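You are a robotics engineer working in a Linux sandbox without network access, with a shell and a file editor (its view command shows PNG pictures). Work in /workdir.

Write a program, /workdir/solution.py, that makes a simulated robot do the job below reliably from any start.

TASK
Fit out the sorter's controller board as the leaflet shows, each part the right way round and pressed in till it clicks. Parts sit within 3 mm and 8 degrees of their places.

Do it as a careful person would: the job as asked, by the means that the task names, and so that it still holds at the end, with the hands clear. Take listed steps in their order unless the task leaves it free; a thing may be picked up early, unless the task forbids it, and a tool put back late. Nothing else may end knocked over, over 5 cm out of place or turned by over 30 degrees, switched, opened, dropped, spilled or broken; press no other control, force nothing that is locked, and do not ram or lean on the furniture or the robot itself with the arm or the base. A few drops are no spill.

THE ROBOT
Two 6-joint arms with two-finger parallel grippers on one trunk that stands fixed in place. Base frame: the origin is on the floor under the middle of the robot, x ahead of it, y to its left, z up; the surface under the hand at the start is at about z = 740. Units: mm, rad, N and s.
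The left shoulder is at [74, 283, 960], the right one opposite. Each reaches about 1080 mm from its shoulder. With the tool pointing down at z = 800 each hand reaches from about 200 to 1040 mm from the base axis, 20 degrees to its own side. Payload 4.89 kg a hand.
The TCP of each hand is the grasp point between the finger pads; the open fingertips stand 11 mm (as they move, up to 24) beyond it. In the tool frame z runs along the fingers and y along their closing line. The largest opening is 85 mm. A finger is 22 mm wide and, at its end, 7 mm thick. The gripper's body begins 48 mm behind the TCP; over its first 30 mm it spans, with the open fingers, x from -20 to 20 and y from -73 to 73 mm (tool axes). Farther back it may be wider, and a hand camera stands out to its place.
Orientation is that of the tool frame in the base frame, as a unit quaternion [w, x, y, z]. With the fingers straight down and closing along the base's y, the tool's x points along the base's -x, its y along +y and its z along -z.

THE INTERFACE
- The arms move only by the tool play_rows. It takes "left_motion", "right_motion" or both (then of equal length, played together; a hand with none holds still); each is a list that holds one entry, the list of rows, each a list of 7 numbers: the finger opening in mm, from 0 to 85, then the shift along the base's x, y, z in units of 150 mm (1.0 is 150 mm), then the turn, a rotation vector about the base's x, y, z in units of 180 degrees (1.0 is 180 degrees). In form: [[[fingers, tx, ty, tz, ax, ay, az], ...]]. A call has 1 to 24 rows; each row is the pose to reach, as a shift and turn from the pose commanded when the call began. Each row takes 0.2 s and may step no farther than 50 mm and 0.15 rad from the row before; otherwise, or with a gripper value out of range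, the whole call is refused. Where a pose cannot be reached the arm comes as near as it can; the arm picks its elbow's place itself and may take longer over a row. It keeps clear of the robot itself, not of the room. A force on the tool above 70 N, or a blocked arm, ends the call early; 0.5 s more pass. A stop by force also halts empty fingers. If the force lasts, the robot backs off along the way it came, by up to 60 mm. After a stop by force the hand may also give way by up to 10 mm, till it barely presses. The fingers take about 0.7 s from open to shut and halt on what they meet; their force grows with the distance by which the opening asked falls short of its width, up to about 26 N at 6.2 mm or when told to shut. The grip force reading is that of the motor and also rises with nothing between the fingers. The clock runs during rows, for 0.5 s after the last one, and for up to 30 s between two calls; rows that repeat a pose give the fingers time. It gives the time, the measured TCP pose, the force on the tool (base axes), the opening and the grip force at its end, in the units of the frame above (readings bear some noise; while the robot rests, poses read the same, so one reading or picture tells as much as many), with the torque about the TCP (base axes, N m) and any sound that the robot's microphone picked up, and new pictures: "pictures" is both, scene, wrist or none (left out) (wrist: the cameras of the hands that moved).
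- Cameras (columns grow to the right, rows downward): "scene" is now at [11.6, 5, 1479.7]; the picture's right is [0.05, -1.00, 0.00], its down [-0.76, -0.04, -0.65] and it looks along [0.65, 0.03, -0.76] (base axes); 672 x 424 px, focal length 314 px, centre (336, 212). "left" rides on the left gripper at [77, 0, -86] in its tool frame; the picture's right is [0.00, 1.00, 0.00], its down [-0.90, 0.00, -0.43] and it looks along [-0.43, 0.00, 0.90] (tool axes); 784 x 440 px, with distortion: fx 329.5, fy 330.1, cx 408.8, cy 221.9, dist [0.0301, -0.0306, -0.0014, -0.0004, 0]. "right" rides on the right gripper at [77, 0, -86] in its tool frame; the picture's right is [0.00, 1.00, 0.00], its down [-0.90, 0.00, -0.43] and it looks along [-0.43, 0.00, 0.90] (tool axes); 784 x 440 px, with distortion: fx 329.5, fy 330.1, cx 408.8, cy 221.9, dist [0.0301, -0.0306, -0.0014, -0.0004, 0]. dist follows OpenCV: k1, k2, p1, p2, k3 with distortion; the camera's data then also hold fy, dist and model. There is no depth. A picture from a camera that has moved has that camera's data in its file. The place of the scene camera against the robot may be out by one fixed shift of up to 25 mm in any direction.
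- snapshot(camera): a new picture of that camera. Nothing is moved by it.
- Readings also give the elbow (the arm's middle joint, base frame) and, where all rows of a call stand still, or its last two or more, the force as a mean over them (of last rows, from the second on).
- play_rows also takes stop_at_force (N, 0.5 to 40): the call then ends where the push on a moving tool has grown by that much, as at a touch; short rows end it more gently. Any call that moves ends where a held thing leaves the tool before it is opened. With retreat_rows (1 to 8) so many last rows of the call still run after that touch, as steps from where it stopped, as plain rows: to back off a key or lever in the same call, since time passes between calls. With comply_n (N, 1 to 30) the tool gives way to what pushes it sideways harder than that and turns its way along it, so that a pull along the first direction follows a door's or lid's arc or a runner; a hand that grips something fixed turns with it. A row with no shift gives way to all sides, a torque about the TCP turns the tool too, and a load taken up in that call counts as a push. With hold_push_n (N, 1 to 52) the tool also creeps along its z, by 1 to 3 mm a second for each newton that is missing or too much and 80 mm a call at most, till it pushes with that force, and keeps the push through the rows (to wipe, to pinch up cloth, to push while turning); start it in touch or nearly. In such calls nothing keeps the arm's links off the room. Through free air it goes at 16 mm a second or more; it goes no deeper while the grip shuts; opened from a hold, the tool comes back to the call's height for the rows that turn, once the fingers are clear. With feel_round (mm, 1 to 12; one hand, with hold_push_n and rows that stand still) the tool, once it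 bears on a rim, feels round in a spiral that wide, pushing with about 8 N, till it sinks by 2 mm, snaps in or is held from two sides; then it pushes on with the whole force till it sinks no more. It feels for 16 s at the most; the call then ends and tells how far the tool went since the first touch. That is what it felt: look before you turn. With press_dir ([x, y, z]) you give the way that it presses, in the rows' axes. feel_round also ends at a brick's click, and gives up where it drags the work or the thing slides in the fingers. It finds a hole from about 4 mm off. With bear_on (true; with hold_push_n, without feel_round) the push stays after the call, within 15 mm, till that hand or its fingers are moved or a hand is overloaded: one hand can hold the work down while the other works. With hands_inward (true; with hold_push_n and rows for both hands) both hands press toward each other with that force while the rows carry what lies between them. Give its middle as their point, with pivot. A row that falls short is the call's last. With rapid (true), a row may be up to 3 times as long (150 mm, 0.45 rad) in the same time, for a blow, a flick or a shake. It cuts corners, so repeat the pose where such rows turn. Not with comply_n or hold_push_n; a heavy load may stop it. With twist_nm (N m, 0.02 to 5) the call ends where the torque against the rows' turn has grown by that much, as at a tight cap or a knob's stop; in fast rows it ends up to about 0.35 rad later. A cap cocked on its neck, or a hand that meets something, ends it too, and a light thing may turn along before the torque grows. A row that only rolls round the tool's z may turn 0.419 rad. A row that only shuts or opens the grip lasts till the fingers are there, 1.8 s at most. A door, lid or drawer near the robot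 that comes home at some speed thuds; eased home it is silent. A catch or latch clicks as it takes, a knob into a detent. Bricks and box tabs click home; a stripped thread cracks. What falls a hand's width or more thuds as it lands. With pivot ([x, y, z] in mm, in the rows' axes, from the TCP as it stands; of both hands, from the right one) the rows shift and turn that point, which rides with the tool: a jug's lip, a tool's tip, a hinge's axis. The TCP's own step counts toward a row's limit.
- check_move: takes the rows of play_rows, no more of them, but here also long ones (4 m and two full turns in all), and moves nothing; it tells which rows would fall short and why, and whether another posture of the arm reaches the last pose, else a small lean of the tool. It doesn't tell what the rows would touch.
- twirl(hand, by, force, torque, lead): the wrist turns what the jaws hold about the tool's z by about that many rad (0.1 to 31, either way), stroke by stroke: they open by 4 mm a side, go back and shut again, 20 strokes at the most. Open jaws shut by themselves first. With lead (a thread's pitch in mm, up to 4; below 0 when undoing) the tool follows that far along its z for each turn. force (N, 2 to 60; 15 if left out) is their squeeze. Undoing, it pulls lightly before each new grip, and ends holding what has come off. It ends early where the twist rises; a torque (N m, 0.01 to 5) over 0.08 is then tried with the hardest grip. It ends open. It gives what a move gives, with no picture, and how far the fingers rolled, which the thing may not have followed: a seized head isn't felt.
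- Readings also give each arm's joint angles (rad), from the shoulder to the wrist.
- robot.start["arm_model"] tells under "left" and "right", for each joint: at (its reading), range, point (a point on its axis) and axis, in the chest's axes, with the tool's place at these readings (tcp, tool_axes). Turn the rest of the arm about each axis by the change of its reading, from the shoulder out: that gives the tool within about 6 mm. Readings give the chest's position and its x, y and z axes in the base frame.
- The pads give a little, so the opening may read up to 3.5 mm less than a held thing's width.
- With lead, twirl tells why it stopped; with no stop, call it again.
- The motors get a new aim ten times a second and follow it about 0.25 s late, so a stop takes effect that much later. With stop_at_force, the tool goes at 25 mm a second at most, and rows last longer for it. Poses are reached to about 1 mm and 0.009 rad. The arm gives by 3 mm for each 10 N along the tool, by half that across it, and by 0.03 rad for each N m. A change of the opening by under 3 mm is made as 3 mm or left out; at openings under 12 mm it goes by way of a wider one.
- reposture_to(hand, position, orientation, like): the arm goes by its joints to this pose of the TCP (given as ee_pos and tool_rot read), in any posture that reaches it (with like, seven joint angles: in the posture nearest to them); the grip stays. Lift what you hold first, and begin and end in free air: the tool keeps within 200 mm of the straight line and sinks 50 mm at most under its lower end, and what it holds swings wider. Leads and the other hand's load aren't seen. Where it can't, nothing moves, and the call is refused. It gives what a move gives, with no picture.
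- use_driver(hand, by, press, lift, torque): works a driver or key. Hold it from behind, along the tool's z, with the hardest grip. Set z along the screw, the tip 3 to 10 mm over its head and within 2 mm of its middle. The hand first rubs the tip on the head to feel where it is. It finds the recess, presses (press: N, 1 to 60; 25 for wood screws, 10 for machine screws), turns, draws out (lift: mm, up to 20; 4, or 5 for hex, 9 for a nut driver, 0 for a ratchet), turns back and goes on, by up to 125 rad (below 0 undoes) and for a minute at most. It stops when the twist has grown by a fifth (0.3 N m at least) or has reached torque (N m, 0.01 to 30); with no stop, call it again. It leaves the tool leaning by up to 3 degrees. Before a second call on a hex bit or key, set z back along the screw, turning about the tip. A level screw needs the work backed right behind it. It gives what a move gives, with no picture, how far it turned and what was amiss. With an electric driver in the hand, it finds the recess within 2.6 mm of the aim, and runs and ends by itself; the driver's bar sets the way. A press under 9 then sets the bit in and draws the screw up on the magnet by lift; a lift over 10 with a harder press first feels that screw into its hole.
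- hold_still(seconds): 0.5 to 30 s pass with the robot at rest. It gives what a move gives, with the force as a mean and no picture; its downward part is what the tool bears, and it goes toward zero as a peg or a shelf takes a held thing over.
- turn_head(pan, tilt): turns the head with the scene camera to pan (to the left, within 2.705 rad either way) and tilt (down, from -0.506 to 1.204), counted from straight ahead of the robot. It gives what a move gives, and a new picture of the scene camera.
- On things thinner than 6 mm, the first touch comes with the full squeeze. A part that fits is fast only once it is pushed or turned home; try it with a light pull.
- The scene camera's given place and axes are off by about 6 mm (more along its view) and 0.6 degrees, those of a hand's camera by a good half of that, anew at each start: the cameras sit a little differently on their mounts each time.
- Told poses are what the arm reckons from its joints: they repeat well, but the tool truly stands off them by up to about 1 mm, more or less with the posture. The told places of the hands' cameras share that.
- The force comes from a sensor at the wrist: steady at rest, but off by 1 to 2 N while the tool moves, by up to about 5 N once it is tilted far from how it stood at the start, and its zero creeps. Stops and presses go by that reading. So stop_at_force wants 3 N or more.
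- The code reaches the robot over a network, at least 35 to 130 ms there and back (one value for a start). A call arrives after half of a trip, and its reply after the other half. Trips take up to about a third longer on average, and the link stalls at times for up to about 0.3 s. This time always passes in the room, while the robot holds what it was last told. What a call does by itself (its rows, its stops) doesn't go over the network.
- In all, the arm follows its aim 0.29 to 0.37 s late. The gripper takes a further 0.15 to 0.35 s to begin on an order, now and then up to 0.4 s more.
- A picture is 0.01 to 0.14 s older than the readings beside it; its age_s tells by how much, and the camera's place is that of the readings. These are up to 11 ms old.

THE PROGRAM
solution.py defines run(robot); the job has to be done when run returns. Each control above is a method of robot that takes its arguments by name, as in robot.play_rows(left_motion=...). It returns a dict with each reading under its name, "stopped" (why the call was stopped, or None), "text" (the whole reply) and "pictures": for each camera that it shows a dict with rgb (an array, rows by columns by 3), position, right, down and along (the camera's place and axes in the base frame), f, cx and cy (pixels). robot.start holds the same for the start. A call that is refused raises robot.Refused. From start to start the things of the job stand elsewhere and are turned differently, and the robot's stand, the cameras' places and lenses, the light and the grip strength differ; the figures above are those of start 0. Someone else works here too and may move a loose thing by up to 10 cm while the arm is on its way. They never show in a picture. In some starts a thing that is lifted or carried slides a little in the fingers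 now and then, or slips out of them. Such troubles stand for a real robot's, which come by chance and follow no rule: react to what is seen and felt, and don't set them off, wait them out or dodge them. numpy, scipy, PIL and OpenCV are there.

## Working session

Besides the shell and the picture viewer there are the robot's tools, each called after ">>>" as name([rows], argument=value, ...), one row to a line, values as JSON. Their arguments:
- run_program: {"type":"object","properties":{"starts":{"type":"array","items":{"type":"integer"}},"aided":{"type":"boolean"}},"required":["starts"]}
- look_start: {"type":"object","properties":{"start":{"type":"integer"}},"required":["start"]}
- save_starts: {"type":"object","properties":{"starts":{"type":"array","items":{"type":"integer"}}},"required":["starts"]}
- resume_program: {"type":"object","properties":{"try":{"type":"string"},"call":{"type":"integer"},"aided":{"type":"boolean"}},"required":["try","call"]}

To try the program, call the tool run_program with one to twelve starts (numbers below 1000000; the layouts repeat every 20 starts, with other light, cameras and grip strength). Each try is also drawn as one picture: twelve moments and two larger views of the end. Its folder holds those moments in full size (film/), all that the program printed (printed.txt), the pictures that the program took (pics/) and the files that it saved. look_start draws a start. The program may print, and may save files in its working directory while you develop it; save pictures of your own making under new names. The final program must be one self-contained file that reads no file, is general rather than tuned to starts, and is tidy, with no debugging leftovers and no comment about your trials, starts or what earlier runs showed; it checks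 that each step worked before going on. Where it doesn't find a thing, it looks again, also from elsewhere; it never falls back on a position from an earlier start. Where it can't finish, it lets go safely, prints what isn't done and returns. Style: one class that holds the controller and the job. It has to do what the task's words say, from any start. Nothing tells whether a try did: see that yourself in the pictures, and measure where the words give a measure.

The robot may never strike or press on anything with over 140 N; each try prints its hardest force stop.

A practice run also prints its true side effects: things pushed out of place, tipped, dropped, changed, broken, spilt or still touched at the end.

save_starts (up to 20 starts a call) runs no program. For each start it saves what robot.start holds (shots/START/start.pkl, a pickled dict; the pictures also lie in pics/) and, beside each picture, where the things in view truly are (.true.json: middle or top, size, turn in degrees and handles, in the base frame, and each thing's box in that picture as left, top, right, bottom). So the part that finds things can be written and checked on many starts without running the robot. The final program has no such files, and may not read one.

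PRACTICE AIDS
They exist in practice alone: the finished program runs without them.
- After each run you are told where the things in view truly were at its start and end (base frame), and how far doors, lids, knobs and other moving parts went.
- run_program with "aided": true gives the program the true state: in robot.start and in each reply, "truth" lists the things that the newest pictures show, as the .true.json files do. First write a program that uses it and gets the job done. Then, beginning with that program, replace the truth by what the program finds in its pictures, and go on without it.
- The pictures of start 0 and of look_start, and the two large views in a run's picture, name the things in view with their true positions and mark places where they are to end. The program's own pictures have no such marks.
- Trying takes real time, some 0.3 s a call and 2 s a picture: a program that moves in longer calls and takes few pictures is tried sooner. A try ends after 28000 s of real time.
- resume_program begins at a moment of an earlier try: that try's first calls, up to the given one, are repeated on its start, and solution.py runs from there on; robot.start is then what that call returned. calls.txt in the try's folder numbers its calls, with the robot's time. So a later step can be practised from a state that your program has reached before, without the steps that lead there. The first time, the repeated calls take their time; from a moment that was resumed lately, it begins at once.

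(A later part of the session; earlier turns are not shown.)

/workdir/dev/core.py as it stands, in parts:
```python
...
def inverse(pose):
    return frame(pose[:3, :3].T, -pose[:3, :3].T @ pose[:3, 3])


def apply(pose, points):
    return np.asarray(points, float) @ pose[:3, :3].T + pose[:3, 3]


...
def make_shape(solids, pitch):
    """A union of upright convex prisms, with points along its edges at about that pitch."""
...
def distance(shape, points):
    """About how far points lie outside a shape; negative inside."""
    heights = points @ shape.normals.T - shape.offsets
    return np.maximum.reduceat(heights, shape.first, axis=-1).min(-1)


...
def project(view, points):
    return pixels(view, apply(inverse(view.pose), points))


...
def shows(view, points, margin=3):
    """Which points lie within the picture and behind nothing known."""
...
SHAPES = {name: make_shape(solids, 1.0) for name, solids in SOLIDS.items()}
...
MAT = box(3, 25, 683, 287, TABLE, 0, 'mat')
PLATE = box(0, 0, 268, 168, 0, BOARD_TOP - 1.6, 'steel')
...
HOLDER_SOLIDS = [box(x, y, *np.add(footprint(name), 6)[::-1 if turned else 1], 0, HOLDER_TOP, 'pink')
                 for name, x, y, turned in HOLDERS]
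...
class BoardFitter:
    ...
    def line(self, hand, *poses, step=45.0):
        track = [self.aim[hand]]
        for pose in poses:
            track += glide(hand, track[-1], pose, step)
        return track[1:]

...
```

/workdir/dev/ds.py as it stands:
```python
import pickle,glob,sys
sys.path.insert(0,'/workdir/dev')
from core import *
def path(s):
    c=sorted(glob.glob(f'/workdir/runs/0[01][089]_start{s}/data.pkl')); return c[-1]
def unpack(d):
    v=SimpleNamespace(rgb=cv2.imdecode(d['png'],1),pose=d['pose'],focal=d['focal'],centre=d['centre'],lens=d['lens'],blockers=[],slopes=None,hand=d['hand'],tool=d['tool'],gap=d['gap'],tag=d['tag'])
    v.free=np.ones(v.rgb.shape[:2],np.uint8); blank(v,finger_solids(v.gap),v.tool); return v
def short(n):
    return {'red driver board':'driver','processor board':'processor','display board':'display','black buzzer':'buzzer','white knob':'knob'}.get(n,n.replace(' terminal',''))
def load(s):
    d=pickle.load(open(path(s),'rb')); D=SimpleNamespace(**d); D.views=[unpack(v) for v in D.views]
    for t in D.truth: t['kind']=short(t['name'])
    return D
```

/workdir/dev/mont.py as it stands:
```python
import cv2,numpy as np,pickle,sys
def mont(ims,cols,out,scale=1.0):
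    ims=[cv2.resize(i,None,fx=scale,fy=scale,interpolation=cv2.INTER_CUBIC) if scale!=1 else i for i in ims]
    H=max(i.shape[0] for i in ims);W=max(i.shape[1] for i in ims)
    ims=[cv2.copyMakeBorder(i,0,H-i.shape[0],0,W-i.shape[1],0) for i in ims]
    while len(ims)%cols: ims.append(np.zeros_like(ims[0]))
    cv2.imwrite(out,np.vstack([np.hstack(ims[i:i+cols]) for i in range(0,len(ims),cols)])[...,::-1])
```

View /workdir/pics/a.png

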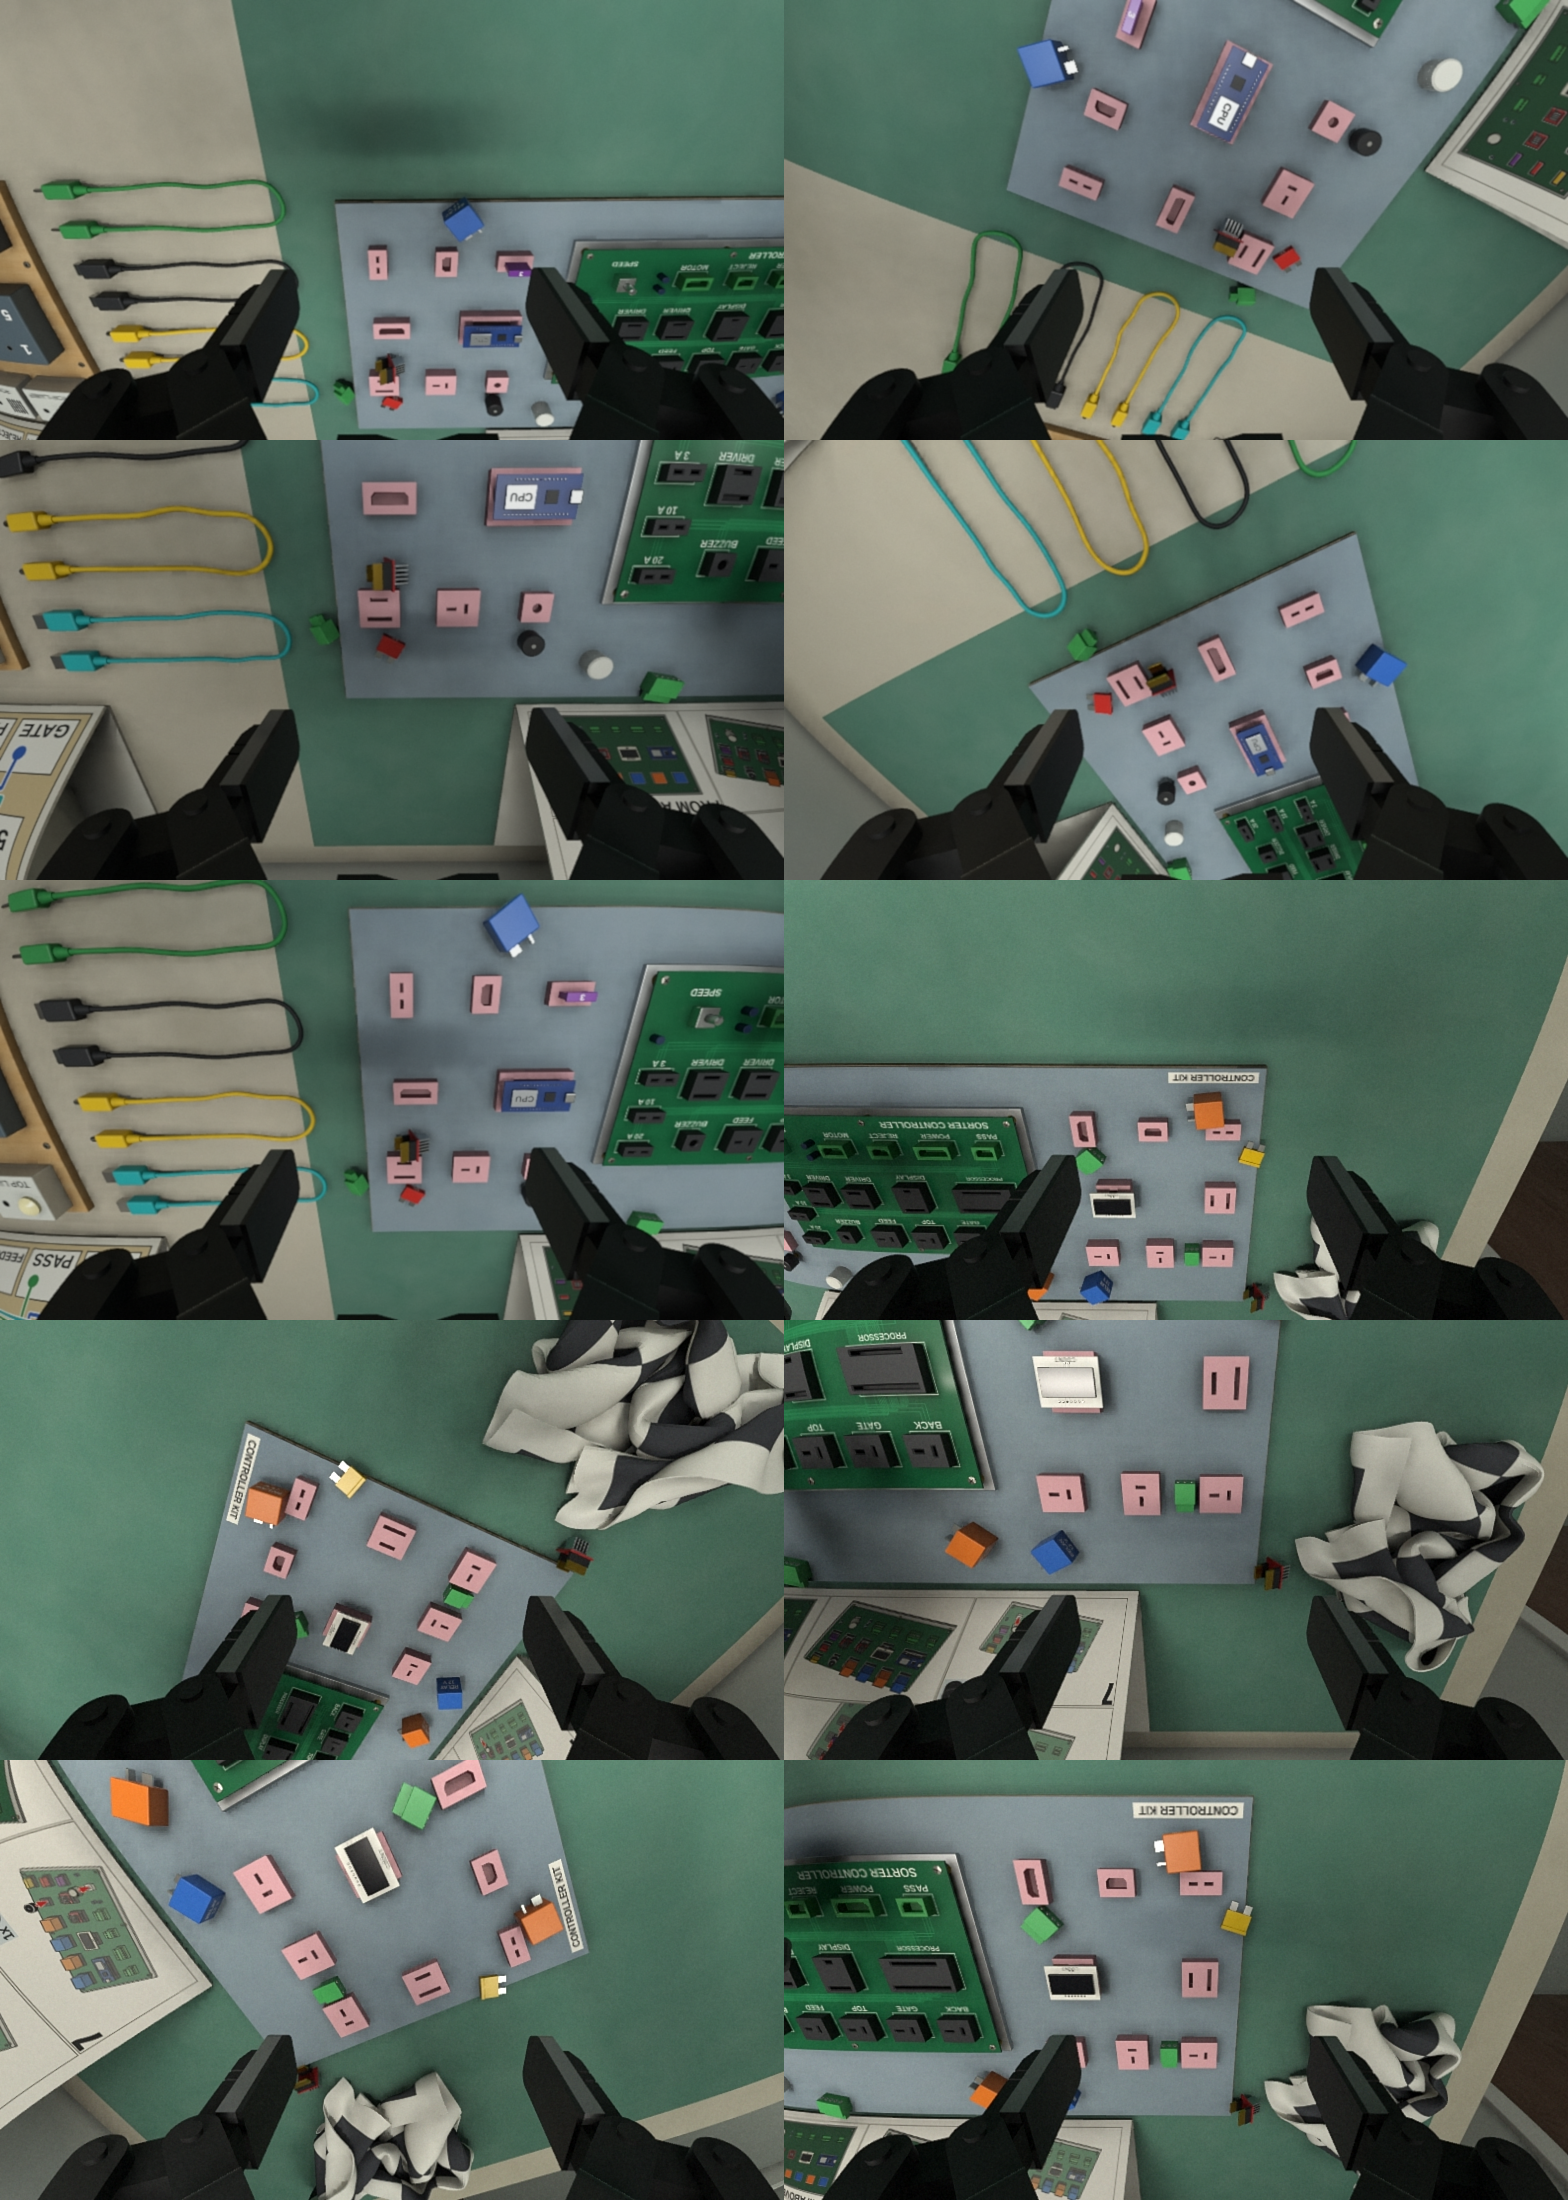

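```bash
cd /workdir; cat >> dev/ds.py <<'E'
def crop(v,c,half=30,size=150):
    uv=project(v,np.array(c,float)); z=apply(inverse(v.pose),c)[2]; h=half*v.focal[0]/z
    M=np.array([[size/2/h,0,size/2-uv[0]*size/2/h],[0,size/2/h,size/2-uv[1]*size/2/h]])
    return cv2.warpAffine(v.rgb,M,(size,size),flags=cv2.INTER_CUBIC),M
E
python - <<'E'
import sys; sys.path.insert(0,'dev')
from ds import *
from mont import mont
ims=[]
for s in (3,12,17):
    D=load(s)
    for v in D.views[20:]:
        ims.append(crop(v,D.truth[v.tag]['centre'],30,130)[0])
mont(ims,12,'pics/a.png',1)
E
```

```text
(no output)
```

View /workdir/pics/a.png

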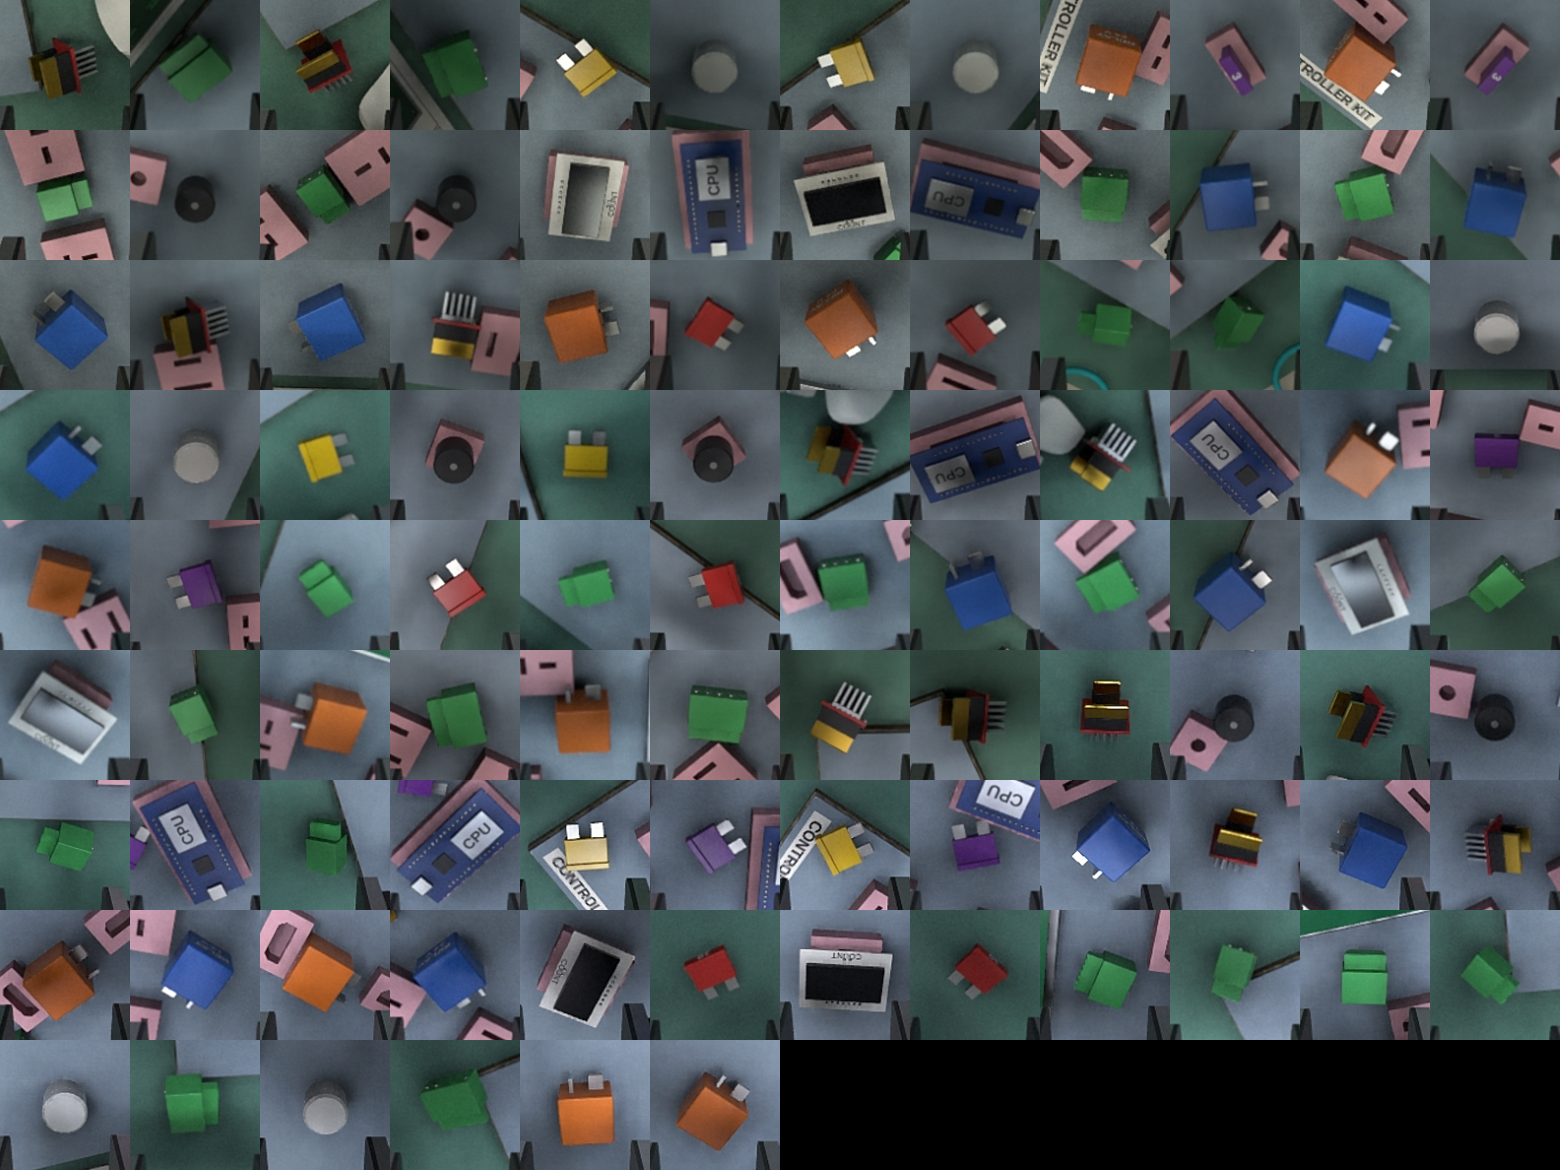

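```bash
cd /workdir; python - <<'E'
import sys,collections; sys.path.insert(0,'dev')
from ds import *
T=collections.defaultdict(list)
for s in range(20):
    d=pickle.load(open(path(s),'rb'))
    for t in d['truth']:
        k=short(t['name'])
        if k not in SHAPES: continue
        p=apply(inverse(d['kit']['left']),t['centre'])
        T[k.split()[-1] if 'plug' not in k else k].append((t.get('tilt'),int(round(t['centre'][2]-748)),s,np.round(p[:2]).astype(int).tolist()))
for k,v in T.items():
    c=collections.Counter((a,b) for a,b,_,_ in v); print(k,sorted(c.items(),key=lambda t:-t[1]))
    P=np.array([x[3] for x in v]); print('   X',np.abs(P[:,0]).min(),np.abs(P[:,0]).max(),'Y',P[:,1].min(),P[:,1].max())
E
```

```text
relay [((90, 10), 53), ((90, 2), 8), ((90, 6), 3), ((0, 18), 3), ((90, 4), 2), ((105, 6), 1), ((113, 7), 1), ((117, 8), 1), ((92, 10), 1), ((79, 6), 1), ((29, 16), 1), ((97, 12), 1), ((114, 10), 1), ((98, 12), 1), ((62, 5), 1), ((90, 7), 1), ((50, 5), 1), ((104, 8), 1)]
   X 38 403 Y -111 187
fuse [((86, 2), 44), ((86, -6), 6), ((0, 14), 4), ((90, 2), 1), ((95, -3), 1), ((5, 15), 1), ((103, -2), 1), ((81, -1), 1), ((94, -4), 1)]
   X 81 410 Y -189 229
driver [((112, 10), 23), ((112, 2), 7), ((115, 4), 1), ((95, 2), 1), ((117, 3), 1), ((116, 5), 1), ((118, 6), 1), ((117, 4), 1), ((113, 2), 1), ((128, 5), 1), ((123, 4), 1), ((110, 2), 1)]
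   X 211 402 Y -101 169
processor [((0, 12), 18), ((0, 9), 2)]
   X 176 201 Y -28 11
display [((0, 11), 15), ((0, 9), 5)]
   X 168 205 Y -8 57
short plug [((90, 6), 27), ((90, -2), 4), ((112, 4), 1), ((90, 2), 1), ((90, 0), 1), ((124, 4), 1), ((49, 2), 1), ((90, 1), 1), ((109, 4), 1), ((106, 1), 1), ((90, 8), 1)]
   X 38 436 Y -134 169
long plug [((90, 6), 12), ((90, -2), 2), ((94, 1), 1), ((90, 1), 1), ((90, 0), 1), ((83, 5), 1), ((90, 3), 1), ((82, 0), 1)]
   X 51 399 Y -115 231
medium plug [((90, 6), 13), ((0, 14), 8)]
   X 154 213 Y -65 -24
buzzer [((0, 10), 16), ((0, 13), 3), ((90, 9), 1)]
   X 42 206 Y -40 113
knob [((0, 8), 15), ((0, 0), 2)]
   X 2 270 Y -116 289
```

```bash
cd /workdir; cat > dev/col.py <<'E'
from ds import *
import collections
def chroma(rgb):
    r,g,b=np.moveaxis(np.log(rgb.astype(np.float32)+10),-1,0)
    return np.stack([(r-g)/2**.5,(r+g-2*b)/6**.5,(r+g+b)/3],-1)
S=collections.defaultdict(list); rng=np.random.default_rng(0)
W=make_shape([MAT,PLATE]+HOLDER_SOLIDS,50)
for s in range(20):
    D=load(s)
    for v in D.views:
        K=D.kit[v.hand]; sm=cv2.GaussianBlur(v.rgb,(0,0),.8)
        def take(name,pts):
            pts=pts[shows(v,pts)]
            if len(pts):
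                u=np.round(project(v,pts)).astype(int); S[name].append(sm[u[:,1],u[:,0]])
        cen=np.array([t['centre'] for t in D.truth if t['kind'] in SHAPES])
        for t in D.truth:
            if t['kind'] in SHAPES and t['kind'] not in('driver','display'):
                if v.tag=='survey' or D.truth[v.tag] is t:
                    take(t['kind'] if 'plug' not in t['kind'] else 'plug',np.array(t['centre'])+rng.uniform(-2.5,2.5,(6,3))+((0,0,4) if t['kind'] in('processor',) else 0))
        if v.tag!='survey':
            c=apply(inverse(K),D.truth[v.tag]['centre']); p=c+rng.uniform(-60,60,(30,3)); p[:,2]=0
            onmat=distance(make_shape([MAT],99),p-(0,0,4))<0; p[~onmat,2]=-8
            ok=(distance(make_shape([PLATE]+HOLDER_SOLIDS,99),p*(1,1,0)+(0,0,5))>8)&(np.linalg.norm(apply(K,p)[:,None]-cen,axis=2).min(1)>25)&(abs(p[:,0])<375)&(p[:,1]<172)
            take('mat',apply(K,p[ok&onmat])); take('table',apply(K,p[ok&~onmat]))
            h=np.array([so[0][0]+2 for so in HOLDER_SOLIDS]); h=h[np.linalg.norm(h-c[:2],axis=1)<80]; take('pink',apply(K,np.c_[h,np.full(len(h),10)]))
im=np.full((900,1500,3),255,np.uint8)
for k in np.arange(-1,1.6,.25):
    cv2.line(im,(int(500+k*500),0),(int(500+k*500),900),(220,220,220) if abs(k)>.01 else (0,0,0)); 
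for k in np.arange(-1.25,1.6,.25): cv2.line(im,(0,int(480-k*330)),(1500,int(480-k*330)),(220,220,220) if abs(k)>.01 else (0,0,0))
col={'mat':(120,120,140),'table':(0,140,140),'pink':(255,150,200),'plug':(0,200,0),'blue relay':(0,0,255),'orange relay':(255,128,0),'yellow fuse':(200,200,0),'red fuse':(255,0,0),'purple fuse':(160,0,200),'processor':(0,0,90),'buzzer':(0,0,0),'knob':(180,140,100)}
for k,v in S.items():
    c=chroma(np.vstack(v)); c=c[rng.permutation(len(c))[:2500]]
    h=np.degrees(np.arctan2(c[:,1],c[:,0]))%360; sat=np.hypot(c[:,0],c[:,1])
    print(k,len(c),'hue',np.percentile(h,[5,25,50,75,95]).round(),'sat',np.percentile(sat,[2,10,50,90,98]).round(2),'l',np.percentile(c[:,2],[5,50,95]).round(1))
    for a,b,_ in c: cv2.circle(im,(int(500+a*500),int(480-b*330)),1,col[k],-1)
cv2.imwrite('/workdir/pics/a.png',im[...,::-1])
E
cd dev && python col.py
```

```text
blue relay 2358 hue [239. 241. 242. 245. 251.] sat [0.31 0.46 0.71 0.84 0.91] l [3.9 4.5 5. ]
yellow fuse 1168 hue [77. 82. 83. 85. 86.] sat [0.27 0.44 1.07 1.42 1.55] l [4.3 4.8 5.2]
purple fuse 1459 hue [298. 310. 314. 317. 337.] sat [0.14 0.25 0.55 0.65 0.68] l [4.  4.8 5.2]
processor 1772 hue [236. 249. 252. 257. 270.] sat [0.02 0.06 0.34 0.63 0.69] l [3.9 4.5 5.3]
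plug 2500 hue [147. 162. 165. 169. 179.] sat [0.12 0.35 0.49 0.56 0.67] l [3.9 4.6 5. ]
buzzer 1525 hue [ 30. 229. 250. 270. 330.] sat [0.   0.02 0.07 0.15 0.34] l [3.3 3.7 4.4]
red fuse 1094 hue [26. 30. 32. 34. 36.] sat [0.26 0.43 0.9  1.07 1.12] l [3.9 4.5 5. ]
knob 1180 hue [ 53.  90. 210. 244. 258.] sat [0.   0.01 0.04 0.21 0.24] l [4.5 5.  5.5]
orange relay 2500 hue [53. 58. 61. 64. 68.] sat [0.1  0.47 0.79 0.97 1.06] l [4.  4.6 5.1]
mat 2500 hue [185. 231. 236. 241. 246.] sat [0.01 0.08 0.12 0.2  0.24] l [4.4 4.8 5.1]
table 2038 hue [153. 186. 193. 201. 234.] sat [0.07 0.14 0.22 0.28 0.33] l [4.1 4.5 4.8]
pink 1067 hue [  4.  13.  19.  27. 344.] sat [0.06 0.14 0.19 0.24 0.33] l [4.6 5.  5.3]
```

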